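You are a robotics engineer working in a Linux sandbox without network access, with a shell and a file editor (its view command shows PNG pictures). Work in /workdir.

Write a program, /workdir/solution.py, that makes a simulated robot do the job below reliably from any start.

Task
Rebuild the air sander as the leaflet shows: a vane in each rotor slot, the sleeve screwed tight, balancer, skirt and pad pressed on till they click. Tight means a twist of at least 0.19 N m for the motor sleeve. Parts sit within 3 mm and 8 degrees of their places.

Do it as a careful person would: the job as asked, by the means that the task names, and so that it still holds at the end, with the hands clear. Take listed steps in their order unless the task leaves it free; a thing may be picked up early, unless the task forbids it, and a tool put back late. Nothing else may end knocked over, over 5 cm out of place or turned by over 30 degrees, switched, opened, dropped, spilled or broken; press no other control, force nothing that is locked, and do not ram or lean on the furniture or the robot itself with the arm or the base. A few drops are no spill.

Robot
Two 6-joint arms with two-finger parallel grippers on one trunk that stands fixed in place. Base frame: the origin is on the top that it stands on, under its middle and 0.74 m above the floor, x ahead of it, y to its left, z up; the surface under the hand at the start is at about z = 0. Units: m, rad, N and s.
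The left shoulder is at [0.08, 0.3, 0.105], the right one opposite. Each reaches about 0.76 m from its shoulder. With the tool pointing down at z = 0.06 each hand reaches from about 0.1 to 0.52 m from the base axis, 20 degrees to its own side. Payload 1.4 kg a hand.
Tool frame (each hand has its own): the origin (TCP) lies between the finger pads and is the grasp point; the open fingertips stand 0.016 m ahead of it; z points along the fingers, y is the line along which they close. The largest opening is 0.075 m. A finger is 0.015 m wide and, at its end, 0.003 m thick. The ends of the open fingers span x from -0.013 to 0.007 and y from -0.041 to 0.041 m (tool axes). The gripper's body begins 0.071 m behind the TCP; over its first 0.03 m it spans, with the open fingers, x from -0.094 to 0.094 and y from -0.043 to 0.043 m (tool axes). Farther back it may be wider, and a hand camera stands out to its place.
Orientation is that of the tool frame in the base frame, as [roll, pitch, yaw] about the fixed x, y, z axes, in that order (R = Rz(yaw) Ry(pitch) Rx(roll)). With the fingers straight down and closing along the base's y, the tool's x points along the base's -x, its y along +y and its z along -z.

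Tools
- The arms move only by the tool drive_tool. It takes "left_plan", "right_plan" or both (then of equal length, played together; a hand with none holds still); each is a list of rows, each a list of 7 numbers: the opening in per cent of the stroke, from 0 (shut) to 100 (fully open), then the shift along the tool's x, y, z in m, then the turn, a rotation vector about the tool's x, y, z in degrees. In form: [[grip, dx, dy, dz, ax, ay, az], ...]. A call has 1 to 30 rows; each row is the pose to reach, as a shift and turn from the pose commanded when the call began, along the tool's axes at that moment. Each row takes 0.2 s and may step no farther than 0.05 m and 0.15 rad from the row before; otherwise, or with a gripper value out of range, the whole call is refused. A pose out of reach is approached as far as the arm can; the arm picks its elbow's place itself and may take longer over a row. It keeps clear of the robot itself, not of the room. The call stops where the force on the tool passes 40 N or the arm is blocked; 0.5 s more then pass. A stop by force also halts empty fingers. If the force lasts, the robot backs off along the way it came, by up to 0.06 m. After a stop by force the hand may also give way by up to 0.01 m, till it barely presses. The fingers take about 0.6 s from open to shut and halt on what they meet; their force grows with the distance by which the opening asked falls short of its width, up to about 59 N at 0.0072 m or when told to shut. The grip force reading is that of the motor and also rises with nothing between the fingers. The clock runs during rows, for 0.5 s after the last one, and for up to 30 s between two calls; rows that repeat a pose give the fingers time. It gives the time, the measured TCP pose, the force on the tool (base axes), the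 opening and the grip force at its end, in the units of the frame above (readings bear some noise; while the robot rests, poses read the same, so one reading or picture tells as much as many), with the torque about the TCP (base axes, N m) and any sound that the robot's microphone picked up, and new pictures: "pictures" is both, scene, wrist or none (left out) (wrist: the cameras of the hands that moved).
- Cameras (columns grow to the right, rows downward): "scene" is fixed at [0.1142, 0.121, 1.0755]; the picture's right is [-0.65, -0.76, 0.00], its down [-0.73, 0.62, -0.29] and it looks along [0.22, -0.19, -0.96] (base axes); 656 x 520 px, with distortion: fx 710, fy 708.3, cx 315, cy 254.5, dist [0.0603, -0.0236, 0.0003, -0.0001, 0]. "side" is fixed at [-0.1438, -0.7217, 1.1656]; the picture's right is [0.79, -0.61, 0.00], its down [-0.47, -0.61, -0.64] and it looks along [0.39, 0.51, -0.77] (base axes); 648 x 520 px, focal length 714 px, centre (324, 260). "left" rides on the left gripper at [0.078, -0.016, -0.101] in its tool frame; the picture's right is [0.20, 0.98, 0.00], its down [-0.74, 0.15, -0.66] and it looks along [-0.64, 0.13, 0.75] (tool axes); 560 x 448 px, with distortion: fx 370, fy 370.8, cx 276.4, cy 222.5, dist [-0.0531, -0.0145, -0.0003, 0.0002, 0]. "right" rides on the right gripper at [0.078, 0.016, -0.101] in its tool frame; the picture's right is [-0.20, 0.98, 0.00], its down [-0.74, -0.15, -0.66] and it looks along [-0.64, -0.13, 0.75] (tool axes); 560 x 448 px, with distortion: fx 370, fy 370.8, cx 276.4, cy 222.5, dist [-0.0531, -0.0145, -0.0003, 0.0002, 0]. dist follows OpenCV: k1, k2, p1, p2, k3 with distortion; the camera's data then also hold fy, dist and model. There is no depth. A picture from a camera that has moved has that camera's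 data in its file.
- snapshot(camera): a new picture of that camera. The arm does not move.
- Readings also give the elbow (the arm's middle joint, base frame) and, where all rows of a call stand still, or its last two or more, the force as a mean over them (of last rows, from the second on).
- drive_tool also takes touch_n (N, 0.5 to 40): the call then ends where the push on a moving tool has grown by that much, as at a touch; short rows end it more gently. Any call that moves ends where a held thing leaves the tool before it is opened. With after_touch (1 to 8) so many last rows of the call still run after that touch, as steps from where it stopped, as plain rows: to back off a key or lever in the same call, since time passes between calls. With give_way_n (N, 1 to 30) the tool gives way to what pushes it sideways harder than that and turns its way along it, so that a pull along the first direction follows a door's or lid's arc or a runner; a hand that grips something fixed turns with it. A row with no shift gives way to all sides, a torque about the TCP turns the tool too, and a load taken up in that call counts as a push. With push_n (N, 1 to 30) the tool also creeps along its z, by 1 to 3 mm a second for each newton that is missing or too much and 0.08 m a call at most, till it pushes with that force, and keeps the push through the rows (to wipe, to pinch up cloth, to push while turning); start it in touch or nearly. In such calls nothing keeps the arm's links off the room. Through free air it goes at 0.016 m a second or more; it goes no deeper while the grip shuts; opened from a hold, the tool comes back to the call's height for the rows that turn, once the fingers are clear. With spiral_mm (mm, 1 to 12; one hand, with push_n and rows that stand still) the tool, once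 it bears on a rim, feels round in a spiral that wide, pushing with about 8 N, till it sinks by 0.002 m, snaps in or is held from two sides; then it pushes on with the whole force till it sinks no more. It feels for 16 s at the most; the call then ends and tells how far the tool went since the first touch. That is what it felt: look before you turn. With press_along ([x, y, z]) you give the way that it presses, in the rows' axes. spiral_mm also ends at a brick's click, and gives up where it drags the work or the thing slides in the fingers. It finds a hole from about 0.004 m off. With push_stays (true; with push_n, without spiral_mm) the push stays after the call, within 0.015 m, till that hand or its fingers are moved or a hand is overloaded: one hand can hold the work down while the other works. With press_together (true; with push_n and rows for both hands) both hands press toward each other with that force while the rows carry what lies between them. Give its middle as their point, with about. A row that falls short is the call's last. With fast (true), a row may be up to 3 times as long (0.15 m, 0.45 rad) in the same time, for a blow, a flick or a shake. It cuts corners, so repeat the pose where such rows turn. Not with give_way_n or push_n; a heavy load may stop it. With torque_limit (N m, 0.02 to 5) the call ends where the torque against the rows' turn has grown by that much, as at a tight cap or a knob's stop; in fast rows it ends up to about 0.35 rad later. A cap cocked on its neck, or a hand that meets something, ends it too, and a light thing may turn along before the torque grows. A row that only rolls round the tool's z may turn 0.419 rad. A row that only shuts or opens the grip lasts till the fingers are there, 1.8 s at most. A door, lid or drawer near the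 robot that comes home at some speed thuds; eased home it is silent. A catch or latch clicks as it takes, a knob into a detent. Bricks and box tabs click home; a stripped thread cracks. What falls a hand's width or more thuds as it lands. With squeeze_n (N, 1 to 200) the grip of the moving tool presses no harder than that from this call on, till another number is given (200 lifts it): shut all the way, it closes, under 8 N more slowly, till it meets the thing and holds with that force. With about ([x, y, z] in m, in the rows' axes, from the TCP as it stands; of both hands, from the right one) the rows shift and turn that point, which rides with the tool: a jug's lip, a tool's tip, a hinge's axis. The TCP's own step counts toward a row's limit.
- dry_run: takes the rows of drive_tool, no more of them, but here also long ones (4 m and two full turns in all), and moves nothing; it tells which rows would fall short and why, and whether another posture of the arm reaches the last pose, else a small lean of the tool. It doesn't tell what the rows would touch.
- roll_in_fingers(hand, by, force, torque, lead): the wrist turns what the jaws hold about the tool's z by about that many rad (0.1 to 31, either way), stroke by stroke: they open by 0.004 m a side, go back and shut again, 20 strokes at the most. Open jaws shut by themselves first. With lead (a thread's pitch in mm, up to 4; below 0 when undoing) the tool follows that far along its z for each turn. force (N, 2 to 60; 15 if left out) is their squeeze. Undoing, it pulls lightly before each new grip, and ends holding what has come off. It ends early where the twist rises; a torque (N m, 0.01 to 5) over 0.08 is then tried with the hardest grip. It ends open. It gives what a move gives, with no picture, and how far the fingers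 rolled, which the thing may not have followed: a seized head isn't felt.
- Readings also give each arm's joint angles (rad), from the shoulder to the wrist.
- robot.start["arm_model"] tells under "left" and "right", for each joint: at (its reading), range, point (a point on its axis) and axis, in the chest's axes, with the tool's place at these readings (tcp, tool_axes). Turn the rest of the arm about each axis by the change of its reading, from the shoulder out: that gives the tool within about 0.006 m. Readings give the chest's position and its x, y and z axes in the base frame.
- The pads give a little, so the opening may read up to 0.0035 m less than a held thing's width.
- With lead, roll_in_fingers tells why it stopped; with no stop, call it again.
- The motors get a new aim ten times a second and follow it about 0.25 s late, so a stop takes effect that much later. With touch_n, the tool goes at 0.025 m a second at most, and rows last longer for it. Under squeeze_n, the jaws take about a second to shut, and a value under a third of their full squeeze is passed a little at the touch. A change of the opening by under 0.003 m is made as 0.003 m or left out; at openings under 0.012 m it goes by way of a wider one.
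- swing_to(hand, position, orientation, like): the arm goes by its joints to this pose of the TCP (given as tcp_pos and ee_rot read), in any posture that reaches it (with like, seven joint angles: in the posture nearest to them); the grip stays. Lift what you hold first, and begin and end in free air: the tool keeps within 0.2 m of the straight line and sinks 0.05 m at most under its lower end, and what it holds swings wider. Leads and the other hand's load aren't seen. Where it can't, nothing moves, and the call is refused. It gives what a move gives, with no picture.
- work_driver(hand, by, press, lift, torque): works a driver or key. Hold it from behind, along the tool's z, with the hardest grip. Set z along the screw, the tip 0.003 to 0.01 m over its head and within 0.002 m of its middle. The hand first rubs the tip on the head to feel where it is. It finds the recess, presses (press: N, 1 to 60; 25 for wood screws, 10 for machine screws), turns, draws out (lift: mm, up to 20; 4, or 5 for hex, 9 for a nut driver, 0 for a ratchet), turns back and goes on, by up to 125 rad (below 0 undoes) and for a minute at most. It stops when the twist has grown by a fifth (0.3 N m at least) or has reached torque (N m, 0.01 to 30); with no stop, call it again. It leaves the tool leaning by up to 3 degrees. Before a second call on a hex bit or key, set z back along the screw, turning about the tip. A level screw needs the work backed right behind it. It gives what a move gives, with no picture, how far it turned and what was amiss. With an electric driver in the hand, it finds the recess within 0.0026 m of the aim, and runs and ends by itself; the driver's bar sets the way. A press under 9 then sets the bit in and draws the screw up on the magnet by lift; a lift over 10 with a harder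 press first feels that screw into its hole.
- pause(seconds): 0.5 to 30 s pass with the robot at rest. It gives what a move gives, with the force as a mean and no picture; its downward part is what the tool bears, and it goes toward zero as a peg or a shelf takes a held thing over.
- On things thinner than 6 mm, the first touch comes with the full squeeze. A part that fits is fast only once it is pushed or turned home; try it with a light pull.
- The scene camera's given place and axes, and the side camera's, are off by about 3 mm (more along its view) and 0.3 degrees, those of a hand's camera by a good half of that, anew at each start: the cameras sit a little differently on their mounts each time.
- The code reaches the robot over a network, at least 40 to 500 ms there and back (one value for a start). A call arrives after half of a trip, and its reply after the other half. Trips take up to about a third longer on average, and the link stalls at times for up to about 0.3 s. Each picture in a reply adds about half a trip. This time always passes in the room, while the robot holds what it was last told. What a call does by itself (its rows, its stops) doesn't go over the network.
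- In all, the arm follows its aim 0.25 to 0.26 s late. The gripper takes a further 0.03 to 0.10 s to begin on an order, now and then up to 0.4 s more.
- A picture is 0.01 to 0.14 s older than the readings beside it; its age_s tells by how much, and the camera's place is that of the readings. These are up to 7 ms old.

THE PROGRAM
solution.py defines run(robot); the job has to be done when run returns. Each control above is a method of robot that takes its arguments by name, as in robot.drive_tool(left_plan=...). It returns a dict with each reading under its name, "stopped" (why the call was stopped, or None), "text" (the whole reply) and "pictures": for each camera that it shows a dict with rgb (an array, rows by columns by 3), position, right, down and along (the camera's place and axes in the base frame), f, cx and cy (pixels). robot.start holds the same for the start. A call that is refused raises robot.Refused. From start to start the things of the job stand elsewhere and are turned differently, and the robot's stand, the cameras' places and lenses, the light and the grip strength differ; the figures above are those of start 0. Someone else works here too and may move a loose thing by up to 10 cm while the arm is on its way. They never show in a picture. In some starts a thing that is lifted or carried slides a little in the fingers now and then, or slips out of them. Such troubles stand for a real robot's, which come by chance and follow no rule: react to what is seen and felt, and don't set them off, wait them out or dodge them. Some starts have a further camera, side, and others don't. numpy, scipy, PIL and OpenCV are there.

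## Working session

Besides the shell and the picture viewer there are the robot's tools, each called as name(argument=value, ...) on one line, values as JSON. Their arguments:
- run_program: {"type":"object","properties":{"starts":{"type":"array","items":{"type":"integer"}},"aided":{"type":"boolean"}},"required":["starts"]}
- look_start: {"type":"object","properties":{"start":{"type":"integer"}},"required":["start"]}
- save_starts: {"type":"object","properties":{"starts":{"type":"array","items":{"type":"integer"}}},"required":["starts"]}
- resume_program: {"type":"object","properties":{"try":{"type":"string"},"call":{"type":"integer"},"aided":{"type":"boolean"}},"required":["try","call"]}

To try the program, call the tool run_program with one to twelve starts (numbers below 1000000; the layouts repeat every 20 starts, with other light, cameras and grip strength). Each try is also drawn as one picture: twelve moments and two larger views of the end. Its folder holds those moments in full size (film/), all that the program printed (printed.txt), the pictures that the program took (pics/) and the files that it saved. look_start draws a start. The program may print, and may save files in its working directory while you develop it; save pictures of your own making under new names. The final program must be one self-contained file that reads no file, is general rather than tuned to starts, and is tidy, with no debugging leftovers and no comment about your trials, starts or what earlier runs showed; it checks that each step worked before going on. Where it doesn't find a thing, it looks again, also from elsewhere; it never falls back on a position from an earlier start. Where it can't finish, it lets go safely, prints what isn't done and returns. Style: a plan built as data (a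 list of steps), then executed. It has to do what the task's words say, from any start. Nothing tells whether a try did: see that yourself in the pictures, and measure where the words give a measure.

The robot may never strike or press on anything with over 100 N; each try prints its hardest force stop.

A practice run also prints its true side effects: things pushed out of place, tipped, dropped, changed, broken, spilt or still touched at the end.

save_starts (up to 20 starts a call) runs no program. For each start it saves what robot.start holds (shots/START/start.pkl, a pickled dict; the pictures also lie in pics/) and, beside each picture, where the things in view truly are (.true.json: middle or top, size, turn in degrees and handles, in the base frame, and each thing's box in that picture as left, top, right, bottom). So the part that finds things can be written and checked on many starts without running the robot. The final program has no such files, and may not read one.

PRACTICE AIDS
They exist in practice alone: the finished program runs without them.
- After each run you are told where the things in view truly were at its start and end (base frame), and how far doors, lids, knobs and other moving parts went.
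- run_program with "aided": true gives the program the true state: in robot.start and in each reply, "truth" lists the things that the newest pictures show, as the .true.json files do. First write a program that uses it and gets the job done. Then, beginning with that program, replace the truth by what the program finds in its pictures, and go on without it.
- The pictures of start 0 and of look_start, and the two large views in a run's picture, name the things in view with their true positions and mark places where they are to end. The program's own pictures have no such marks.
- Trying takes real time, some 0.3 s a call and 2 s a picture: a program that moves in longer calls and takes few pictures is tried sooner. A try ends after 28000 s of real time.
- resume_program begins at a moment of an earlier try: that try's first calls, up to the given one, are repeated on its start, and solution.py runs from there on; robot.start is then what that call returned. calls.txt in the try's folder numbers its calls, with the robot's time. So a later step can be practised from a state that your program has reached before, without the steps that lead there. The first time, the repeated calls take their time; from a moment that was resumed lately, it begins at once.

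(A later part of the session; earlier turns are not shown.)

```bash
cd /workdir/src; cat g_find.py
```

```text
# ---------------------------------------------------------------- finding things

# Tool poses from which a hand's camera sees its half of the table: the bearing, radius and height from the arm's base,
# the lean and the swerve.
SURVEY = [(-0.6, 0.28, 0.18, 0.09, 0.0), (-0.6, 0.28, 0.22, 0.26, 0.5), (-1.2, 0.22, 0.18, 0.09, 0.5), (-1.2, 0.22, 0.14, 0.26, 1.0),
          (-0.3, 0.17, 0.14, 0.09, 1.5), (0.0, 0.22, 0.18, 0.26, 1.0), (0.0, 0.28, 0.22, 0.44, 0.0)]

# The least and the most of a part's picture that is blue, golden and dark.
COLOURS = {"rear plate": ((0, 0.3, 0), (0.1, 1, 0.6)), "rotor": ((0, 0, 0), (0.15, 0.25, 0.9)), "cylinder": ((0, 0, 0), (0.1, 0.25, 0.7)),
           "front plate": ((0.35, 0, 0), (1, 0.1, 0.7)), "sleeve": ((0, 0, 0.3), (0.2, 0.2, 1)), "balancer": ((0, 0, 0), (0.1, 0.2, 0.5)),
           "skirt": ((0, 0, 0), (0.1, 0.25, 0.4)), "pad": ((0, 0.22, 0), (0.1, 1, 0.85))}
TURNS = {"rotor": np.arange(3) * SLOT_PITCH / 3, "balancer": np.arange(8) * np.pi / 4}


def spots(view, bodies, feet):
    """The clusters of edge pixels on the table that neither the station nor the bodies explain."""
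    rows, columns = view.rgb.shape[:2]
    grid = np.dstack(np.meshgrid(np.arange(1.5, columns, 4), np.arange(1.5, rows, 4)))
    places = view.on_level(grid.reshape(-1, 2), BOARD_TOP + MM)
    free = (np.abs(places[:, :2] - [-0.02, 0]) < [0.3, 0.58]).all(1) & (np.linalg.norm(places - view.eye, axis=1) < 0.55)
    free &= np.abs(places[:, None, :2] - np.array(feet)[:, :2]).max(2).min(1) > 0.075
    free[free] = ~hidden(places[free], view.eye, [(SANDER, np.eye(4))] + bodies + view.screens)
    free = cv2.erode(np.kron(free.reshape(grid.shape[:2]), np.ones((4, 4), np.uint8))[:rows, :columns], np.ones((9, 9)))
    for a, b in (pair for slab in SLABS for pair in itertools.combinations(slab.cloud[:8], 2)):
        if (a != b).sum() == 1:
            line = np.linspace(a, b, 40)
            uv = view.project(line[(line - view.eye) @ view.T[:3, 2] > 0.08])
            cv2.polylines(free, [uv[view.inside(uv, -60)].round().astype(np.int32)], False, 0, 9)
    step = np.sqrt(sum(cv2.Sobel(view.smooth, -1, *d, scale=0.125) ** 2 for d in ((1, 0), (0, 1))).sum(2))
    edges = (step > 9) & (free > 0)
    count, labels = cv2.connectedComponents(cv2.dilate(edges.astype(np.uint8), cv2.getStructuringElement(cv2.MORPH_ELLIPSE, (11, 11))))
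    for label in range(1, count):
        uv = np.argwhere((labels == label) & edges)[:, ::-1].astype(np.int32)
        centre, sides, _ = cv2.minAreaRect(uv)
        sides = np.array(sides) * np.linalg.norm(view.on_level([centre], 0.02)[0] - view.eye) / view.f[0]
        if len(uv) > 40 and sides.min() > 0.011 and sides.max() > 0.02:
            yield uv, centre


def rests(part, view, pixel):
    """The ways in which a part may rest behind a pixel, each a pose and its covariance."""
    cloud = part.cloud - [0, 0, part.height / 2]

    def at(R, level, tilts):
        T = pose(R, view.on_level([pixel], level - (cloud @ R[2]).min())[0]) @ shift(z=-part.height / 2)
        return T, spread_of([8 * MM, 8 * MM, 1.5 * MM], [tilts, tilts, 0.25])

    here = part.middle(at(np.eye(3), BOARD_TOP / 2, 0)[0])
    beyond = BOARD.planes[:, :2] @ here[:2] + np.where(BOARD.planes[:, 2] == 0, BOARD.planes[:, 3], -9)
    outward, out = BOARD.planes[beyond.argmax(), :3], beyond.max()
    levels = [BOARD_TOP] * int(out < 0.015) + [0.0] * int(out > -0.005) + [PLATE_TOP] * int(PLATE.distance(here[None] * [1, 1, 0] + UP * 0.02)[0] < 0)
    turns = [rot([0, 0, angle]) for angle in TURNS.get(part.kind, [0])]
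    ways = [at(R, level, 0.01) for level in levels for R in turns]
    if -0.012 < out < part.radius + 0.012:
        ways += [at(rot(np.cross(UP, outward) * angle) @ R, 0.0, 0.1) for angle in (0.28, 0.52) for R in turns]
    if part.kind == "rotor":
        ways += [at(rot([0, 0, angle]) @ rot([0, np.pi / 2, 0]), level, 0.15) for level in levels for angle in np.arange(12) * np.pi / 6]
    return ways


def colour_match(part, view, T, others):
    """How well the colours in a part's outline suit the part, from 0 to 1."""
    uv = np.argwhere(view.silhouette(apply(T, part.cloud)))[:, ::-1]
    if len(uv) < 50:
        return 0.0
    uv = uv[::len(uv) // 150 + 1]
    uv = uv[~hidden(view.on_level(uv, part.middle(T)[2]), view.eye, others + view.screens)]
    if len(uv) < 15:
        return 0.0
    pixels = view.smooth[uv[:, 1], uv[:, 0]]
    (red, green, blue), dark = np.log(pixels + 4).T, pixels[:, 1] < 70
    shares = np.mean([blue - red > 0.3, (2 * green - red - blue > 0.16) & (red - blue > 0.2) & ~dark, dark], 1)
    least, most = COLOURS[part.kind]
    return max(1 - 4 * np.maximum(np.maximum(least - shares, shares - most), 0).sum(), 0)


class Finder(Cell):
    """Finds the station and the parts."""

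    def find_station(self):
        """Places the arms in the station's frame, by a fixed camera."""
        cameras = [name for name in ("scene", "side") if name in self.robot.start["pictures"]]
        for bearing, camera in itertools.product((0.15, 0.7, -0.3), cameras):
            for arm in self.arms:
                arm.swing(self.parking(arm, bearing))
            views = [View(reply["pictures"][camera]) for reply in (self.robot.start, self.call("snapshot", camera=camera))]
            prior = spread_of([0.035, 0.035, 0.003], [0.004, 0.004, 0.03])
            fits = [locate(views, STATION, shift(x, y), prior, np.array([x, y, 0]), tries=2)
                    for x in (0.27, 0.34, 0.41) for y in np.arange(-0.2, 0.21, 0.08)]
            fit = max(fits, key=lambda fit: fit.score)
            dbg.say("station", fit.quality, fit.T[:3, 3] * 1e3, yaw(fit.T))  #D
            if fit.quality > 0.38:
                for arm in self.arms:
                    arm.base = inv(pose(rot([0, 0, yaw(fit.T)]), fit.T[:3, 3] * [1, 1, 0]))
                return
        raise Failed("the sander is not to be seen")

    def look_at(self, arm, point, distance, elevation):
        """A list with a picture of a point, or an empty one where the arm cannot get a view."""
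        try:
            self.aim_camera(arm, point, distance, elevation)
        except Failed:
            return []
        return [self.look(arm)]

    def survey(self, arm, variant):
        """Pictures of the arm's half of the table."""
        views = self.look_at(arm, UP * 0.04, 0.27, 0.75)
        for bearing, radius, height, lean, swerve in SURVEY:
            bearing = (bearing + (0, 0.2, -0.2)[variant % 3]) * arm.side
            q, margin = arm.posture(pose(tool_axes(bearing + swerve * arm.side, lean), arm.foot * [1, 1, 0] + toward(bearing) * radius + UP * height))
            corners = self.way(arm, q) if margin > -0.1 else None
            if corners:
                self.go(arm, corners)
                views.append(self.look(arm))
        self.park(arm)
        return views

    def find_leaflet(self, views):
        views = sorted(views, key=lambda view: len(view.outline(SHEET, shift(0.185), [(STATION, np.eye(4))])[0]))[-4:]
        prior = spread_of([0.004, 0.02, 0.001], [0.001, 0.001, 0.02])
        fits = [locate(views, SHEET, shift(0.185, y), prior, np.array([0.185, y, 0]), [(STATION, np.eye(4))], 2) for y in np.arange(-0.1, 0.11, 0.04)]
        fit = max(fits, key=lambda fit: fit.score)
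        dbg.say("leaflet", fit.quality, fit.T[:3, 3] * 1e3)  #D
        if fit.quality > 0.55 and fit.count > 100:
            self.room[1:] = [(LEAFLET, fit.T)]

    def possible(self, part, T):
        """Whether a part can rest at a pose: not sunk into the board, nor in another part's place."""
        points = apply(T, part.cloud)
        sunk = (points[:, 2] < BOARD_TOP / 2) & (BOARD.distance(points * [1, 1, 0] + UP * BOARD_TOP / 2) < -5.9 * MM)
        return not sunk.any() and all(np.linalg.norm(part.middle(T) - p.middle()) > 0.7 * (part.radius + p.radius)
                                      for p in self.parts if p.T is not None and p is not part)

    def missing(self):
        return [part for part in self.parts if part.T is None]

    def identify(self, views):
        """Looks for the missing parts among all that is unexplained in the pictures."""
        known, found = self.things() + self.carried(), []
        others = [(STATION, np.eye(4))] + known
        parts = [part for part in self.missing() if part.kind != "vane"]
        for view in views if parts else ():
            for (uv, centre), part in itertools.product(spots(view, known + self.room[1:], [arm.foot for arm in self.arms]), parts):
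                for T, prior in rests(part, view, centre):
                    fit = locate([view], part.solids, T, prior, part.middle(T), others, tries=1)
                    explained = cv2.dilate(view.silhouette(apply(fit.T, part.cloud)), np.ones((7, 7)))[uv[:, 1], uv[:, 0]].mean()
                    score = fit.score * explained * min(fit.count / 80, 1)
                    if score > 0.22:
                        found.append((score * colour_match(part, view, fit.T, others), part, fit.T))
        confirmed = []
        for score, part, T in sorted(found, key=lambda entry: -entry[0]):
            if score > 0.22 and sum(part is entry[1] for entry in confirmed) < 12:
                fit = Fit(views, part.solids, T, spread_of(3 * MM, 0.04), part.middle(T), others)
                confirmed.append((np.sqrt(score * max(fit.score, 0)), part, fit.T))
                dbg.conf.append((score, fit.score, part, fit.T))  #D
        for score, part, T in sorted(confirmed, key=lambda entry: -entry[0]):
            if part.T is None and score > 0.33 and self.possible(part, T):
                part.T = T
                dbg.say("found", part.kind, score, T[:3, 3] * 1e3, "tilt", tilt(T) / DEG)  #D

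    def identify_vanes(self, views):
        """Looks for the missing vanes in the rack."""
        for T in RACK_PLACES:
            vane = next((part for part in self.missing() if part.kind == "vane"), None)
            if vane and self.possible(vane, T):
                fit = vane.find(views, T, spread_of(MM, 0.02), self.obstacles(), 1)
                if fit.quality > 0.25 and fit.count > 15:
                    vane.T = T

    def find_parts(self, variant=0):
        """Looks the whole table over for the missing parts."""
        views = [view for arm in self.arms if not arm.load for view in self.survey(arm, variant)]
        if len(self.room) > 2:
            self.find_leaflet(views)
        self.identify_vanes(views)
        self.identify(views)
        self.identify(views)

    def sight(self, part, view):
        """Finds a resting part anew in a close picture, in whatever way it rests now."""
        old = part.last if part.T is None else part.T
        others, slim = self.obstacles(part) + self.carried(), part.kind == "vane"
        ways = [(old, spread_of((1.2 if slim else 4) * MM, [0.03, 0.03, 0.08]))]
        if not slim and np.hypot(*old[:2, 3]) > 0.03:
            ways += [(old @ turn(z=angle), spread_of(4 * MM, [0.05, 0.05, 0.2], old[:3, :3])) for angle in TURNS.get(part.kind, [])]
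            pixels = [centre for _, centre in spots(view, self.things(part) + self.room[1:], [arm.foot for arm in self.arms])]
            ways += [way for pixel in pixels + [view.project(part.middle(old))] for way in rests(part, view, pixel)]
        dbg.quiet = True  #D
        fits = [part.find([view], T, prior, others, 2) for T, prior in ways]
        dbg.quiet = False  #D
        scores = [fit.score * min(fit.count / (15 if slim else 60), 1) * (slim or colour_match(part, view, fit.T, others)) for fit in fits]
        fit = fits[np.argmax(scores)]
        dbg.fitted(part, [view], fit, old, others); dbg.say("sight", part.kind, max(scores), np.argmax(scores), len(ways))  #D
        if max(scores) < 0.28:
            raise Lost(part, "where it was")
        part.T = part.like(fit.T, old)

    def find_again(self, part):
        """Looks for a part round its last place, then all over the table."""
        if part.last is not None:
            place = part.middle(part.last)
            for arm in sorted(self.arms, key=lambda arm: np.linalg.norm(arm.foot - place)):
                if not arm.load and np.linalg.norm(arm.foot - place) < 0.6:
                    for view in self.look_at(arm, place, 0.27, 0.8):
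                        try:
                            return self.sight(part, view)
                        except Lost:
                            continue
        for variant in (1, 2, 0):
            self.find_parts(variant)
            if part.T is not None:
                return
        raise Failed(f"the {part.kind} is not to be found")
```

```bash
cd /workdir/src; cat h_hand.py
```

```text
# ---------------------------------------------------------------- picking and placing

# A part's width in the jaws, the height of the fingertips over its foot and how far ahead of its axis they take it (mm),
# the usual lean of the tool (degrees) and the part's weight (N).
Grip = namedtuple("Grip", "width floor ahead lean weight")
GRIPS = {"rear plate": Grip(39.6, 7.6, 0, 22, 1.6), "rotor": Grip(10, 32, 0, 22, 0.9), "cylinder": Grip(39.8, 5, 0, 22, 0.55),
         "vane": Grip(3, 9, -4.6, 33, 0), "front plate": Grip(39.8, 1.8, 0, 22, 0.35), "sleeve": Grip(55, 26, 0, 30, 0.8),
         "balancer": Grip(10, 13, 0, 14, 0.3), "skirt": Grip(57, 2.5, 0, 14, 0.1), "pad": Grip(50.3, 9, 0, 14, 0.2)}
ROTOR_BODY = Grip(28, 11.8, 0, 90, 0.9)
PAD_DEPTH, BACK_OFF, LYING = 6.3 * MM, 0.04, 1.0
SPINS = np.arange(24) * np.pi / 12

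Move = namedtuple("Move", "arm grip grasp goal spare cost")


def grasp(grip, azimuth, lean):
    """The tool's pose in a part's frame."""
    R = tool_axes(azimuth, lean)
    drop = PAD_DEPTH * np.cos(lean) + JAW_FRONT * abs(np.sin(lean))
    centre = toward(azimuth) * grip.ahead * MM + UP * (grip.floor * MM + drop) + [PIN * (grip is GRIPS["balancer"]), 0, 0]
    return pose(R, centre - R[:, 2] * (TIP - PAD_DEPTH))


def opening(grip, spare):
    return min(grip.width * MM + spare, STROKE)


def strain(arm, poses):
    """How awkward each of a stack of tool poses is for the arm; infinite if it is out of reach."""
    flat = poses.reshape(-1, 4, 4)
    _, first, back = np.unique(flat.reshape(-1, 16).round(4) + 0.0, axis=0, return_index=True, return_inverse=True)
    q, margin = arm.posture(flat[first])
    cost = 0.3 * q[:, 5] ** 2 + (q[:, 4] - np.pi / 2) ** 2 + 5 * np.maximum(0.25 - margin, 0)
    reach = np.linalg.norm(flat[first, :2, 3] - arm.foot[:2], axis=1)
    cost += 3 * reach + 25 * np.maximum(reach - 0.5, 0)
    return np.where((margin > 0.05) & (flat[first, 2, 2] < -0.45), cost, np.inf)[back].reshape(poses.shape[:-2])


class Handler(Finder):
    """Picks parts up and puts them down."""

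    def fits(self, part, T, G, gap, apart, near=0.3 * MM):
        """Whether the open hand has room round a part, and on its way there."""
        solids = jaws(round(gap / MM)) + PALM + WRIST
        fixed = [(STATION, np.eye(4))] + self.room + [(p.solids, p.T) for p in self.parts if p.seated and p is not part]
        loose = self.things(part, *[p for p in self.parts if p.seated])
        poses = [T @ G @ shift(z=-back) for back in (0, BACK_OFF / 2, BACK_OFF)]
        return all(clearance(solids, P, fixed, near) >= near and clearance(solids, P, loose, apart) >= apart for P in poses)

    def plan(self, part, T, goals, above):
        """The best move of a part from a pose to one of the goals, which it has to reach from so far above; or None."""
        grip = GRIPS[part.kind]
        if part.kind == "vane":
            choices = list(itertools.product([grip], (0, np.pi), (grip.lean, grip.lean + 4)))
        elif tilt(T) > LYING:
            azimuths = np.arctan2(T[2, 1], T[2, 0]) + np.array([0, np.pi])
            choices = list(itertools.product([grip], azimuths, (48, 54, 60, 70, 80, 90)))
            choices += itertools.product([ROTOR_BODY] if part.kind == "rotor" else [], azimuths, (-100, -90, -80, 80, 90, 100))
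        else:
            choices = list(itertools.product([grip], SPINS, grip.lean + np.array([0, 8, 16, -8, -16] + [24, 32] * int(tilt(T) > 0.15))))
        grasps = np.array([grasp(grip, azimuth, lean * DEG) for grip, azimuth, lean in choices])
        moves = []
        for arm in self.arms:
            cost = np.maximum(strain(arm, T @ grasps), strain(arm, T @ grasps @ shift(z=-BACK_OFF)))
            cost += [abs(abs(lean) - grip.lean) * 0.03 for grip, _, lean in choices]
            some = np.flatnonzero(np.isfinite(cost))
            if len(some):
                there = np.array(goals)[None] @ grasps[some, None]
                cost = cost[some, None] + strain(arm, there) + strain(arm, shift(z=above) @ there)
                moves += [(cost[i, k], arm, some[i], k) for i, k in np.argwhere(np.isfinite(cost))]
        moves.sort(key=lambda move: move[0])
        for spare, apart in ((0.018, 4 * MM), (0.008, 1 * MM)):
            can_pick = functools.cache(lambda i: self.fits(part, T, grasps[i], opening(choices[i][0], spare), apart))
            for cost, arm, i, k in moves:
                grip = choices[i][0]
                if can_pick(i) and self.fits(part, goals[k], grasps[i], opening(grip, 0.009), 2 * MM):
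                    return Move(arm, grip, grasps[i], goals[k], spare, cost + (spare < 0.01))
        return None

    def refresh(self, part, views, shifts, turns):
        """Corrects a resting part's pose from pictures."""
        others = self.obstacles(part) + self.carried()
        fit = part.find(views, part.T, spread_of(shifts, turns), others)
        if fit.quality < 0.33 or fit.count < 15:
            raise Lost(part, "where it was")
        part.T = fit.T
        return fit

    def measure(self, arm, views, loose=False):
        """Corrects how the load sits in the jaws, unless too little of it shows."""
        part, tool = arm.load, arm.pose()
        others = self.obstacles() + self.carried(part)
        for wide in ((True,) if loose else (False, True)):
            shifts, turns = ([2.5, 0.7, 2.5], [0.012, 0.07, 0.012]) if wide else ([0.8, 0.5, 0.8], [0.008, 0.015, 0.008])
            fit = part.find(views, tool @ arm.hold, spread_of(np.array(shifts) * MM, turns, tool[:3, :3]), others)
            if fit.count < 12:
                return
            if fit.quality > (0.33 if wide else 0.45):
                arm.hold = inv(tool) @ fit.T
                return
        raise Lost(part, "to be seen in the jaws")

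    def approach(self, part, move):
        """Brings the open jaws in front of a part. Tells whether the part still is as the move was planned for."""
        arm, expected = move.arm, part.T
        arm.set_opening(opening(move.grip, move.spare), 200)
        self.travel(arm, arm.posture(part.T @ move.grasp @ shift(z=-BACK_OFF))[0])
        self.sight(part, self.look(arm))
        change = twist_to(part.T, expected, part.middle(expected))
        return np.linalg.norm(change[:3]) < 7 * MM and np.linalg.norm(change[3:]) < 0.17

    def take(self, part, move):
        """Shuts the jaws on a resting part."""
        arm, G, slim = move.arm, move.grasp, part.kind == "vane"
        arm.slide(shift(z=2 * MM) @ part.T @ G)
        spread = spread_of(np.array([1.0, 1.0, 0.9]) * MM, 0.03)
        for attempt in range(4):
            self.refresh(part, [self.look(arm)], (1.1 if slim else 1.5) * MM, 0.012)
            if not arm.settle(part.T @ G, apply(part.T @ G, [0, 0, TIP]), spread * (1 + attempt)):
                break
        arm.hold = inv(arm.pose()) @ part.T
        arm.hold[1, 3] = inv(G)[1, 3]
        arm.grip = move.grip
        arm.set_opening(0.0, 6)
        arm.set_opening(0.0, 200)
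        dbg.say("shut", part.kind, arm.gap * 1e3, dbg.last[arm.hand + "_grip_force"])  #D
        if not self.grips(arm):
            arm.set_opening(opening(move.grip, move.spare))
            raise Lost(part, "between the jaws")
        arm.load = part

    def grips(self, arm):
        return -5 * MM < arm.gap - arm.grip.width * MM < 2 * MM

    def lift(self, arm):
        """Lifts the load a little, or all the way where it sits on the sander, and sees how it is held."""
        T = arm.pose() @ arm.hold
        arm.weight = arm.grip.weight
        arm.slide(shift(z=max(0.02, 0.147 - T[2, 3]) if np.hypot(*T[:2, 3]) < 0.03 else 0.02) @ arm.pose())
        self.measure(arm, [self.look(arm)], loose=True)
        dbg.say("hold", arm.hold[:3, 3] * 1e3, "gap", arm.gap * 1e3)  #D

    def height(self, arm, goal):
        """How far the load is over the goal."""
        return (arm.pose() @ arm.hold)[2, 3] - goal[2, 3]

    def sink(self, arm, goal):
        """Lowers the load toward the goal with a few newtons at most. The shoulder alone moves, which keeps it on its line."""
        for depth in (min(self.height(arm, goal) + 2 * MM, 0.012), 0.01):
            step = np.eye(6)[1] * -depth / arm.jacobian((arm.pose() @ arm.hold)[:3, 3])[2, 1]
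            arm.follow(np.linspace(arm.q, arm.q + step, int(abs(depth) / (3 * MM)) + 2)[1:], free=False)
            if not 1.3 * MM < self.height(arm, goal) < 0.012:
                return

    def release(self, arm, spare=0.009):
        part = arm.load
        part.T = arm.pose() @ arm.hold
        arm.weight = 0.0
        arm.set_opening(opening(arm.grip, spare))
        arm.load = None
        arm.slide(shift(z=0.008) @ arm.pose() @ shift(z=-0.025))

    def best_goal(self, arm, goals, above):
        """The goal that is easiest to reach with the load as it is held, or None."""
        tools = np.array(goals) @ inv(arm.hold)
        cost = strain(arm, tools) + strain(arm, shift(z=above) @ tools)
        for k in np.argsort(cost):
            if np.isfinite(cost[k]) and self.fits(arm.load, goals[k], inv(arm.hold), opening(arm.grip, 0.004), MM, -MM):
                return goals[k]
        return None

    def free_rests(self, part, T):
        """For each free place on the board, the nearest to T first, the poses in which the part may be laid there."""
        axis = unit(T[:3, 2] * [1, 1, 0]) if tilt(T) > LYING else UP
        R = rot(np.cross(T[:3, 2], axis) / np.sinc(np.arccos(min(T[:3, 2] @ axis, 1)) / np.pi)) @ T[:3, :3]
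        centred = pose(R) @ shift(z=-part.height / 2)
        level = BOARD_TOP - apply(centred, part.cloud)[:, 2].min()
        ball = [box(-1, 1, -1, 1, -1, 1, use=unseen)]
        bodies, wanted = [(STATION[1:], np.eye(4))] + self.room[1:] + self.things(part), np.hypot(part.radius, part.height / 2) + 0.018
        places = [np.array([x, y, 0.025]) for x in np.arange(-0.11, 0.13, 0.03) for y in np.arange(-0.32, 0.32, 0.03)]
        for place in sorted(places, key=lambda place: np.linalg.norm(place - T[:3, 3])):
            if clearance(ball, shift(*place), bodies, wanted) >= wanted:
                yield [shift(*place[:2], level) @ turn(z=angle) @ centred for angle in SPINS[::2]]

    def lay_down(self, arm, goal):
        """Lays the load on the board."""
        self.travel(arm, arm.posture(shift(z=0.015) @ goal @ inv(arm.hold))[0])
        self.measure(arm, [self.look(arm)])
        arm.slide(shift(z=0.004) @ goal @ inv(arm.hold), 0.006)
        self.sink(arm, shift(z=-MM) @ goal)
        self.release(arm, 0.018)

    def put_aside(self, arm):
        for goals in self.free_rests(arm.load, arm.pose() @ arm.hold):
            goal = self.best_goal(arm, goals, 0.02)
            if goal is not None:
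                return self.lay_down(arm, goal)
        raise Failed(f"there is no place to put the {arm.load.kind}")

    def stopover(self, part, goals, above):
        """A move to a place on the board from which the part can go on to one of the goals."""
        moves = []
        for options in itertools.islice(self.free_rests(part, part.T), 0, 60, 3):
            onward = [(self.plan(part, T, goals, above), T) for T in options[::1 if part.period > 0.1 else 12]]
            for second, T in sorted((entry for entry in onward if entry[0]), key=lambda entry: entry[0].cost)[:3]:
                first = self.plan(part, part.T, [T] if part.period > 0.1 else options, 0.02)
                moves += [first._replace(cost=first.cost + 2 * second.cost)] if first else []
            if len(moves) > 8:
                break
        if not moves:
            raise Failed(f"the {part.kind} cannot be reached")
        return min(moves, key=lambda move: move.cost)

    def fetch(self, part, goals, above):
        """Picks a part up in such a way that it can go to one of the goals."""
        for _ in range(6):
            direct = self.plan(part, part.T, goals, above)
            move = direct or self.stopover(part, goals, above)
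            dbg.say("plan", part.kind, move.arm.hand, "direct" if direct else "stopover", "lean %.0f" % (np.arccos(-move.grasp[2, 2]) / DEG), move.cost, move.spare, move.arm.posture(part.T @ move.grasp)[0], move.arm.posture(move.goal @ move.grasp)[0])  #D
            if self.approach(part, move):
                self.take(part, move)
                self.lift(move.arm)
                if direct:
                    return
                self.lay_down(move.arm, move.goal)
        raise Failed(f"the {part.kind} could not be picked up")
```

```bash
cd /workdir/src; cat i_build.py j_run.py; cat ../dev/y1.py ../dev/dbg.py ../dev/mk
```

```text
# ---------------------------------------------------------------- building

# action: what is done. base: the part that guides this one. The rest in mm: the level at which the part is let go, how far
# over it the part enters its fit and clears all below it, and how closely it is lined up along its own x and y.
Step = namedtuple("Step", "action kind base level entry clear play")

VANE_DROP, SLEEVE_TIGHT, THREAD_PITCH = 13 * MM, 70.5 * MM, 1.5 * MM
HOVER = 3.5 * MM
PECKS = np.array([0, 0, 0.4, -0.4, 0, 0.8, -0.8]) * MM


def in_slot(rotor, slot):
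    """The pose of a vane that sits in a slot."""
    return pose(rot([0, 0, yaw(rotor) + slot * SLOT_PITCH]), apply(rotor, [0, 0, 0.03])) @ shift(x=0.011, z=-0.02)


class Builder(Handler):
    """Carries out the steps of the plan."""

    def __init__(self, robot):
        super().__init__(robot)
        self.slots = {}

    def holder(self, part):
        return next((arm for arm in self.arms if arm.load is part), None)

    def both(self, arm):
        return [self.look(arm), self.look(self.other(arm))]

    def seats(self, step):
        """The poses in which the step's part may be let go."""
        base = self.part(step.base).T if step.base else np.eye(4)
        if step.kind == "vane":
            return [shift(z=VANE_DROP) @ in_slot(base, slot) @ turn(z=flip) for slot in range(SLOTS) if slot not in self.slots for flip in (0, np.pi)]
        x, y, _ = apply(base, [PIN * (step.base == "balancer"), 0, (step.level + step.entry) * MM - base[2, 3]])
        return [shift(x, y, step.level * MM) @ turn(z=angle) for angle in ([-np.pi / 2] if step.kind == "balancer" else SPINS)]

    def watch_base(self, step, goal, views):
        """The goal, corrected by where the pictures show the guiding part."""
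        if step.base:
            try:
                self.refresh(self.part(step.base), views, 0.3 * MM, [0.005, 0.005, 0.04 if step.kind == "vane" else 0.02])
            except Lost:
                return goal
            self.turn_vanes_along()
        return min(self.seats(step), key=lambda seat: np.abs(seat - goal).sum())

    def align(self, arm, step, goal, offset, play):
        """Looks and nudges until the foot of the load is at an offset from the goal. Returns the goal as last seen."""
        spin = {"vane": 0.03, "balancer": 0.05}.get(step.kind, 0.3)
        spread = spread_of([*play, max(1.4 * MM, 2 * play[0])], [0.03, 0.03, spin], goal[:3, :3])
        for looks_left in range(7, -1, -1):
            views = self.both(arm)
            self.measure(arm, views)
            goal = self.watch_base(step, goal, views)
            aim = goal @ offset
            off = twist_to(aim, arm.pose() @ arm.hold, aim[:3, 3])
            dbg.say("align", np.r_[off[:3] @ goal[:3, :3], off[3:]] * 1e3)  #D
            if off @ np.linalg.solve(spread, off) < 2.0 or not looks_left or not arm.settle(aim @ inv(arm.hold), aim[:3, 3], spread * 0.6, 1):
                return goal

    def lower(self, arm, step, goal):
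        """Lowers the load into its fit. Tells whether it went in."""
        self.sink(arm, goal)
        dbg.say("sunk", self.height(arm, goal) * 1e3, (arm.aim - arm.q) * 1e3)  #D
        if step.entry > 12 and self.height(arm, goal) < (step.entry - 1) * MM:
            arm.follow(arm.line(shift(z=-self.height(arm, goal) - 3 * MM) @ arm.pose(), 0.004), free=False)
            self.sink(arm, goal)
            dbg.say("sunk more", self.height(arm, goal) * 1e3, (arm.aim - arm.q) * 1e3)  #D
        self.measure(arm, self.both(arm))
        dbg.say("seen", twist_to(arm.pose() @ arm.hold, goal, goal[:3, 3]) * 1e3)  #D
        if step.action == "press":
            return self.push_home(arm, step, goal)
        return self.height(arm, goal) < min(0.55 * step.entry, 4) * MM

    def push_home(self, arm, step, goal):
        """Presses on the load harder and harder until it clicks."""
        home = arm.posture(shift(z=-self.height(arm, goal)) @ arm.pose(), arm.q)[0]
        for force in range(4, 37, 4):
            if arm.load.clicked or (force > 12 and self.height(arm, goal) > (step.entry - 3) * MM):
                break
            lead = arm.push(goal[:3, 3], -UP * force)
            arm.send([home + lead + arm.lead(lead)] * 2, 0.6)
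            dbg.say("press", force, self.height(arm, goal) * 1e3, dbg.last[arm.hand + "_ft_force"])  #D
        arm.send([home + arm.lag.mean(0)] * 2, 0.6)
        return arm.load.clicked

    def insert(self, arm, step, goals):
        """Takes the load to its seat and lets it go there."""
        above, play = (step.clear + 10) * MM, np.array(step.play) * MM
        goal = self.best_goal(arm, goals, above)
        if goal is None:
            self.put_aside(arm)
            raise Failed(f"the {step.kind} had to be taken anew")
        aside = unit(goal[:3, 3] * [1, 1, 0]) * (6 * MM if step.kind == "vane" else 0)
        waiting = shift(*aside @ goal[:3, :3] + UP * above)
        postures = [arm.posture(goal @ offset @ inv(arm.hold))[0] for offset in (waiting, np.eye(4))]
        self.travel(arm, postures[0])
        self.aim_camera(self.other(arm), goal[:3, 3] + UP * above / 2, 0.2, 0.5, postures)
        dbg.mark(self, step.kind + " above")  #D
        goal = self.align(arm, step, goal, waiting, np.full(2, (1.2 if step.clear > step.entry + 5 else 4) * MM))
        for peck in PECKS:
            hover = shift(0, peck, step.entry * MM + HOVER)
            arm.slide(goal @ hover @ inv(arm.hold), 0.006)
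            goal = self.align(arm, step, goal, hover, play)
            if self.lower(arm, step, goal):
                self.release(arm)
                return goal
            dbg.say("BLOCKED", step.kind)  #D
        raise Failed(f"the {step.kind} would not go in")

    def sits(self, part, step):
        """Whether a part, as last seen, is where the step puts it."""
        off = np.abs(part.T[:3, 3] - self.seats(step)[0][:3, 3])
        dbg.say("sits?", part.kind, off * 1e3, tilt(part.T) / DEG, part.clicked)  #D
        if step.action == "press":
            return part.clicked and off.max() < 3 * MM
        return off[:2].max() < 2 * MM and off[2] < (2.5 if part.kind == "sleeve" else 1.3) * MM and tilt(part.T) < 3 * DEG

    def place(self, step):
        part = self.part(step.kind)
        if not self.holder(part):
            if part.T is None:
                self.find_again(part)
            part.seated = self.sits(part, step)
            if part.seated:
                return
            part.clicked = False
            self.fetch(part, self.seats(step), (step.clear + 10) * MM)
        arm = self.holder(part)
        goal = self.insert(arm, step, self.seats(step))
        part.T = pose(rot([0, 0, yaw(part.T)]), goal[:3, 3])
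        self.refresh(part, self.both(arm), np.array([1, 1, 2]) * MM, [0.025, 0.025, 0.05])
        part.seated = self.sits(part, step)
        if not part.seated:
            raise Failed(f"the {part.kind} does not sit right")

    press = place

    # The vanes.

    def turn_vanes_along(self):
        for slot, vane in self.slots.items():
            vane.T = in_slot(self.part("rotor").T, slot)

    def spin_rotor(self, angle):
        rotor = self.part("rotor")
        rest = rotor.T
        move = self.plan(rotor, rest, [rest @ turn(z=angle)], 0)
        if not move or not self.approach(rotor, move):
            raise Failed("the rotor cannot be turned")
        arm = move.arm
        self.take(rotor, move)
        turns = np.linspace(0, angle, int(abs(angle) / 0.1) + 2)[1:]
        arm.follow(arm.posture(np.array([moved(arm.pose(), np.r_[0, 0, 0, 0, 0, a], rest[:3, 3]) for a in turns]), arm.q)[0], free=False)
        self.release(arm)
        rotor.T = pose(rot([0, 0, yaw(rotor.T)]), rest[:3, 3])
        self.turn_vanes_along()
        self.refresh(rotor, [self.look(arm)], 0.4 * MM, [0.01, 0.01, 0.1])
        self.turn_vanes_along()

    def drop_in(self, step):
        """Puts one more vane into the rotor, turning an empty slot toward the arm if none is at hand."""
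        loose = [part for part in self.parts if part.kind == "vane" and not part.seated]
        vane = min(loose, key=lambda part: -1 if self.holder(part) else 9 if part.T is None else np.linalg.norm(part.T[:2, 3]))
        if not self.holder(vane):
            if vane.T is None:
                self.find_again(vane)
            arm = min(self.arms, key=lambda arm: np.linalg.norm(arm.foot - vane.middle()))
            for _ in range(3):
                turns = [wrap(np.pi + arm.heading(np.zeros(3)) - np.arctan2(seat[1, 3], seat[0, 3])) for seat in self.seats(step)]
                goals = [seat for seat, angle in zip(self.seats(step), turns) if abs(angle) < 1.25]
                if goals and self.plan(vane, vane.T, goals, (step.clear + 10) * MM):
                    break
                angle = min(turns, key=abs)
                self.spin_rotor(np.clip(angle + np.sign(angle) * 0.6 * (len(loose) > 1), -2, 2))
            self.fetch(vane, goals or self.seats(step), (step.clear + 10) * MM)
        arm = self.holder(vane)
        goal = self.insert(arm, step, self.seats(step))
        views = self.both(arm)
        self.watch_base(step, goal, views)
        slot = min(range(SLOTS), key=lambda slot: np.linalg.norm((in_slot(self.part("rotor").T, slot) - goal)[:2, 3]))
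        seat, others = in_slot(self.part("rotor").T, slot), self.obstacles(vane)
        fits = [vane.find(views, shift(z=z) @ seat, spread_of(np.array([1, 0.3, 2.5]) * MM, [0.02, 0.05, 0.02], seat[:3, :3]), others, 2) for z in (0, 0.006, 0.012)]
        best = max(fits, key=lambda fit: fit.score)
        dbg.say("vane sits?", slot, [(round(f.score, 2), round((f.T[2, 3] - seat[2, 3]) * 1e3, 1)) for f in fits])  #D
        if best.quality < 0.25:
            raise Lost(vane, "in its slot")
        vane.T = best.T
        if best.T[2, 3] - seat[2, 3] > 2.5 * MM:
            raise Failed("a vane stands proud of its slot")
        vane.seated, self.slots[slot] = True, vane

    # The sleeve.

    def screw(self, step):
        """Turns the sleeve down stroke by stroke, with a grip so light that it slips once the sleeve is well tight."""
        sleeve = self.part(step.kind)

        def ring(arm, first, last):
            angles = np.linspace(first, last, int(abs(last - first) / 0.12) + 2) + arm.heading(np.zeros(3))
            return np.array([shift(z=sleeve.T[2, 3] - 4 * MM) @ grasp(GRIPS[sleeve.kind], angle, 12 * DEG) for angle in angles])

        choices = [(strain(arm, ring(arm, -sweep, sweep)).max() - 9 * sweep, arm, sweep) for arm in self.arms for sweep in (1.6, 1.3, 1.0, 0.7)]
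        cost, arm, sweep = min(choices, key=lambda choice: choice[0])
        if not np.isfinite(cost):
            raise Failed("the sleeve cannot be reached")
        self.park(self.other(arm))
        arm.set_opening(STROKE, 200)
        self.travel(arm, arm.posture(ring(arm, 0, 0)[0] @ shift(z=-BACK_OFF))[0])
        self.look(arm)
        arm.slide(ring(arm, 0, 0)[0])
        angle, squeeze = 0.0, 8
        for _ in range(int(45 / sweep / 2) + 4):
            arm.follow(arm.posture(ring(arm, angle, sweep))[0])
            idle = abs(arm.aim - arm.q)[5]
            self.refresh(sleeve, [self.look(arm)], np.array([0.3, 0.3, 1]) * MM, [0.01, 0.01, 0.05])
            low = sleeve.T[2, 3] < SLEEVE_TIGHT + 1.5 * MM
            arm.set_opening(0.0, squeeze)
            arm.send([arm.aim], 0.6)
            start, twist = arm.pose(), 0.0
            for turns in np.split(np.linspace(0, -2 * sweep, 29)[1:], 2):
                arm.follow(arm.posture(np.array([moved(start, np.r_[0, 0, a * THREAD_PITCH / (2 * np.pi), 0, 0, a], np.zeros(3)) for a in turns]))[0], free=False)
                angle, twist = sweep + turns[-1], (abs(arm.aim - arm.q)[5] - idle) * STIFFNESS[5]
                dbg.say("stroke", squeeze, sleeve.T[2, 3] * 1e3, tilt(sleeve.T) / DEG, "idle", idle * 1e3, "twist", twist, dbg.last[arm.hand + "_torque"], arm.gap * 1e3, dbg.last[arm.hand + "_grip_force"])  #D
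                if twist > 0.32:
                    break
            arm.set_opening(STROKE, 200)
            if twist > 0.32 and low:
                arm.follow(arm.posture(ring(arm, angle, 0))[0])
                arm.slide(arm.pose() @ shift(z=-BACK_OFF))
                self.refresh(sleeve, [self.look(arm)], np.array([0.3, 0.3, 1]) * MM, [0.01, 0.01, 0.05])
                return
            if low and twist > 0.1:
                squeeze = min(squeeze + 8, 32)
        raise Failed("the sleeve did not come tight")

    # When something has gone wrong.

    def recover(self, failure):
        """Brings both hands into free air and forgets what can no longer be trusted."""
        for arm in self.arms:
            part = arm.load
            if part and part.seated:
                self.release(arm)
            elif part and not (self.grips(arm) and self.still_held(arm)):
                part.T, arm.load, arm.weight = arm.pose() @ arm.hold, None, 0.0
                part.lose()
            elif part and part.clicked:
                self.release(arm)
            if not arm.load:
                arm.set_opening(max(arm.opening, min(arm.gap + 0.01, STROKE)), 200)
            if self.room_for(arm, arm.q, self.obstacles(), 0.015) < 0.015:
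                arm.follow([self.raised(arm, arm.q, arm.pose()[2, 3] + 0.01 * k) for k in range(1, 5)], free=False)
        if isinstance(failure, Lost) and not failure.part.seated and not self.holder(failure.part):
            failure.part.lose()

    def still_held(self, arm):
        """Whether a vane, too thin to tell by the jaws' gap, is still to be seen between them."""
        try:
            if arm.load.kind == "vane":
                self.measure(arm, [self.look(arm)], loose=True)
        except Lost:
            return False
        return True

    def attempt(self, work, *arguments, tries=6):
        """Does a piece of work, with fresh tries after failures. Returns the last failure, or None."""
        failure = None
        for _ in range(tries):
            try:
                if failure:
                    self.recover(failure)
                work(*arguments)
                return None
            except Failed as new_failure:
                failure = new_failure
                dbg.say("FAILED", failure); dbg.mark(self, "failed")  #D
        return failure

    def set_up(self):
        for arm in self.arms:
            self.find_mount(arm, self.robot.start["pictures"][arm.hand])
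        self.find_station()
        self.find_parts()

    def clear_hands(self):
        for arm in self.arms:
            if arm.load:
                self.put_aside(arm)
        for arm in self.arms:
            self.park(arm)


# ---------------------------------------------------------------- the job

PLAN = [Step("place", "rear plate", None, 74, 6.1, 6.1, (0.45, 0.45)),
        Step("place", "rotor", "rear plate", 81, 10, 10, (0.45, 0.45)),
        Step("place", "cylinder", "rear plate", 88.7, 2.3, 48.3, (0.35, 0.35)),
        *[Step("drop_in", "vane", "rotor", 104, 7, 8, (0.55, 0.28))] * SLOTS,
        Step("place", "front plate", "rotor", 111, 26, 26, (0.4, 0.4)),
        Step("place", "sleeve", None, 76, 4, 61, (0.45, 0.45)),
        Step("screw", "sleeve", None, 76, 4, 61, None),
        Step("press", "balancer", "rotor", 127, 10, 10, (0.4, 0.4)),
        Step("press", "skirt", "sleeve", 119.3, 6.5, 30, (0.4, 0.4)),
        Step("press", "pad", "balancer", 139, 8, 8, (0.4, 0.4))]


def run(robot):
    builder, left = Builder(robot), list(PLAN)
    failure = builder.attempt(builder.set_up, tries=3)
    while left and not failure:
        failure = builder.attempt(getattr(builder, left[0].action), left[0])
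        if not failure:
            left.pop(0)
    if failure:
        print(f"Stopped because {failure}. Not done:", ", ".join(f"{step.action} {step.kind}" for step in left))
    if builder.attempt(builder.clear_hands, tries=3):
        print("The hands could not be cleared.")


STOP=99
def run(robot):
    b=Builder(proxied(robot)); first=0; failure=None
    try:
        if RESUME: dbg.restore(b,RESUME); first=RESUME['cell']['step']
        else: failure=b.attempt(b.set_up,tries=2)
        for i in range(first,min(STOP,len(PLAN))):
            if failure: break
            dbg.step=i; dbg.mark(b,'STEP %d %s'%(i,PLAN[i].kind))
            failure=b.attempt(getattr(b,PLAN[i].action),PLAN[i],tries=3)
        print('failure',failure,'at',getattr(dbg,'step',None)); dbg.step=getattr(dbg,'step',0)+(not failure); dbg.mark(b,'END')
        b.attempt(b.clear_hands,tries=2)
    except Exception:
        import traceback; dbg.say('CRASH',traceback.format_exc()); print("CRASH")
    finally: dbg.dump(); print('real %.0f'%(time.time()-dbg.t0))
import pickle, time, os, base64
STD=('time','stops so far','left_tcp','left_ee','left_ft','left_torque','left_finger','left_grip','left_joint','left_elbow','right_tcp','right_ee','right_ft','right_torque','right_finger','right_grip','right_joint','right_elbow','chest','left_mean','right_mean','left joints allow','right joints allow')
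ARMKEYS='aim lag slack base tip local mount offset play cov opening hold weight grip'.split()
class Dbg:
    def __init__(s): s.quiet=False; s.n=0; s.truth={}; s.t0=time.time(); s.log=[]; s.fits=[]; s.pic=0; s.sim=0; s.last=None; s.f=None; s.states={}; s.calls=[]; s.cands=[]; s.conf=[]
    def say(s,*a):
        if s.f is None: s.f=open('log.txt','w')
        print(f'[{s.n} {s.sim:.0f}s]',*[np.round(x,2) if isinstance(x,(np.ndarray,float)) else x for x in a],file=s.f,flush=True)
    def called(s,cell,name,k,r):
        s.n+=1; s.sim=r.get('time',s.sim)
        if 'time' in r: s.last=r; s.calls.append((s.n,name,k,{a:b for a,b in r.items() if a not in('pictures','truth')}))
        if 'truth' in r and name=='snapshot':
            s.truth={}
            for t in r['truth']: s.truth.setdefault(t['name'],[]).append(t)
        extra=[l for l in r['text'].split('\n') if not l.startswith(STD)] if name!='snapshot' else []
        if extra or r.get('stopped'): s.say('  !',name,r.get('stopped'),extra)
    def looked(s,cell,a,view,fit,prior):
        view.n=s.n; view.hand=a.hand
        s.say(f'  look {a.hand} q={fit.quality:.2f} n={fit.count} d=',twist_to(fit.T,np.eye(4),np.zeros(3)+[0,0,.08])*1e3)
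        s.log.append(dict(n=s.n,hand=a.hand,T=view.T,tool=a.pose(),gap=a.gap,q=a.q,quality=fit.quality,truth=s.truth,other=(cell.other(a).pose(),cell.other(a).gap),
            parts=[(p.kind,p.T,p.seated) for p in cell.parts],load=[(b.load.kind,b.pose()@b.hold) for b in cell.arms if b.load]))
    def moved(s,arm,wanted,went,free):
        if np.abs(wanted).max()<.08: s.say('      step',arm.hand[0],np.round(wanted*1e3).astype(int),np.round(went*1e3).astype(int))
    def fitted(s,part,views,fit,T,others):
        s.say(f'    fit {part.kind} q={fit.quality:.2f} n={fit.count} at',fit.T[:3,3]*1e3,'up',fit.T[:2,2]/DEG,'yaw %.1f'%(yaw(fit.T)/DEG),'d',twist_to(fit.T,T,part.middle(T))*1e3)
        s.fits.append(dict(n=s.n,kind=part.kind,views=[getattr(v,'n',0) for v in views],T=fit.T,T0=T,quality=fit.quality))
        for v in views: s.show(v,[(part.solids,fit.T)]+list(others),f'{part.kind} {fit.quality:.2f}',part.middle(fit.T),{'vane':.025,'sleeve':.055}.get(part.kind,.042))
    def show(s,view,things,tag,centre=None,half=.045,size=340):
        centre=things[0][1][:3,3] if centre is None else centre
        u=view.project(centre); r=int(np.clip(half*view.f[0]/np.linalg.norm(centre-view.eye),20,220)); h,w=view.rgb.shape[:2]
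        x0=int(np.clip(u[0]-r,0,w-2*r)); y0=int(np.clip(u[1]-r,0,h-2*r)); f=size/(2*r)
        im=cv2.resize(view.rgb[y0:y0+2*r,x0:x0+2*r],(size,size),interpolation=cv2.INTER_CUBIC)
        for i,(so,T) in enumerate(things):
            if i and np.linalg.norm(T[:2,3]-centre[:2])>.06: continue
            p,uv,n=view.outline(so,T,[t for j,t in enumerate(things) if j!=i])
            for u in uv:
                c=((u-[x0,y0]+.5)*f-.5)*16
                cv2.circle(im,(int(c[0]),int(c[1])),12 if i==0 else 9,[(0,255,0),(255,0,255),(0,255,255)][min(i,2)],-1,cv2.LINE_AA,4)
        im=im[::-1,::-1,::-1].copy(); cv2.putText(im,f'{getattr(view,"n",0)} {getattr(view,"hand","s")[0]} {tag}',(3,14),0,.5,(255,255,255),1,cv2.LINE_AA)
        s.pic+=1; cv2.imwrite(f'o_{s.n:04d}_{s.pic:04d}.jpg',im,[1,90])
    def mark(s,cell,tag):
        s.states[s.n]=dict(tag=tag,n=s.n,arms=[dict({k:(tuple(a.grip) if k=='grip' and a.grip else copy.deepcopy(getattr(a,k))) for k in ARMKEYS},load=cell.parts.index(a.load) if a.load else None) for a in cell.arms],
            parts=[{k:copy.deepcopy(v) for k,v in vars(p).items() if k not in('solids','height','cloud','radius','period')} for p in cell.parts],S=getattr(s,'S',None),cell=dict(room=[T for _,T in cell.room[1:]],slots={k:cell.parts.index(v) for k,v in getattr(cell,'slots',{}).items()},step=getattr(s,'step',0)),start={k:v for k,v in {**cell.robot.start,**(s.last or {})}.items() if k not in('pictures','truth')})
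        s.say('=== mark',s.n,tag,'real %.0f'%(time.time()-s.t0)); s.dump()
    def restore(s,cell,st):
        s.n=st['n']; s.S=st['S']; s.last=cell.robot.start
        for a,d in zip(cell.arms,st['arms']):
            for k,v in d.items(): setattr(a,k,v)
            a.grip=Grip(*d['grip']) if d.get('grip') else None
            a.load=None if d['load'] is None else cell.parts[d['load']]
        for p,d in zip(cell.parts,st['parts']): vars(p).update(d)
        if 'cell' in st:
            cell.room[1:]=[(LEAFLET,T) for T in st['cell']['room']]; cell.slots={k:cell.parts[v] for k,v in st['cell']['slots'].items()}
    def dump(s):
        pickle.dump(s.log,open('log.pkl','wb')); pickle.dump(dict(states=s.states,fits=s.fits,calls=s.calls),open('more.pkl','wb'))
dbg=Dbg()
np.set_printoptions(precision=2,suppress=True,linewidth=200)
TRUE={'rear plate':'rear end plate','rotor':'rotor','cylinder':'motor cylinder','vane':'vane','front plate':'front end plate','sleeve':'motor sleeve','balancer':'balancer','skirt':'dust skirt','pad':'sanding pad'}
class Proxy:
    def __init__(s,robot,start): s._r=robot; s.start=start
    def __getattr__(s,k): return getattr(s._r,k)
def proxied(robot): return Proxy(robot,RESUME['start']) if RESUME else robot
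#!/bin/bash
# mk script.py [run start call]
cd /workdir; cat src/[a-z]_*.py dev/dbg.py > solution.py
if [ -n "$2" ]; then python3 - "$@" >> solution.py <<'F'
import sys,pickle,base64,glob
_,_,r,s,c=sys.argv; d=glob.glob(f'/workdir/runs/{int(r):03d}_start{s}*')[0]
st=pickle.load(open(d+'/more.pkl','rb'))['states'][int(c)]
print('RESUME=pickle.loads(base64.b64decode(%r))'%base64.b64encode(pickle.dumps(st)))
F
else echo "RESUME=None" >> solution.py; fi
cat dev/$1 >> solution.py; python3 -m py_compile solution.py
```

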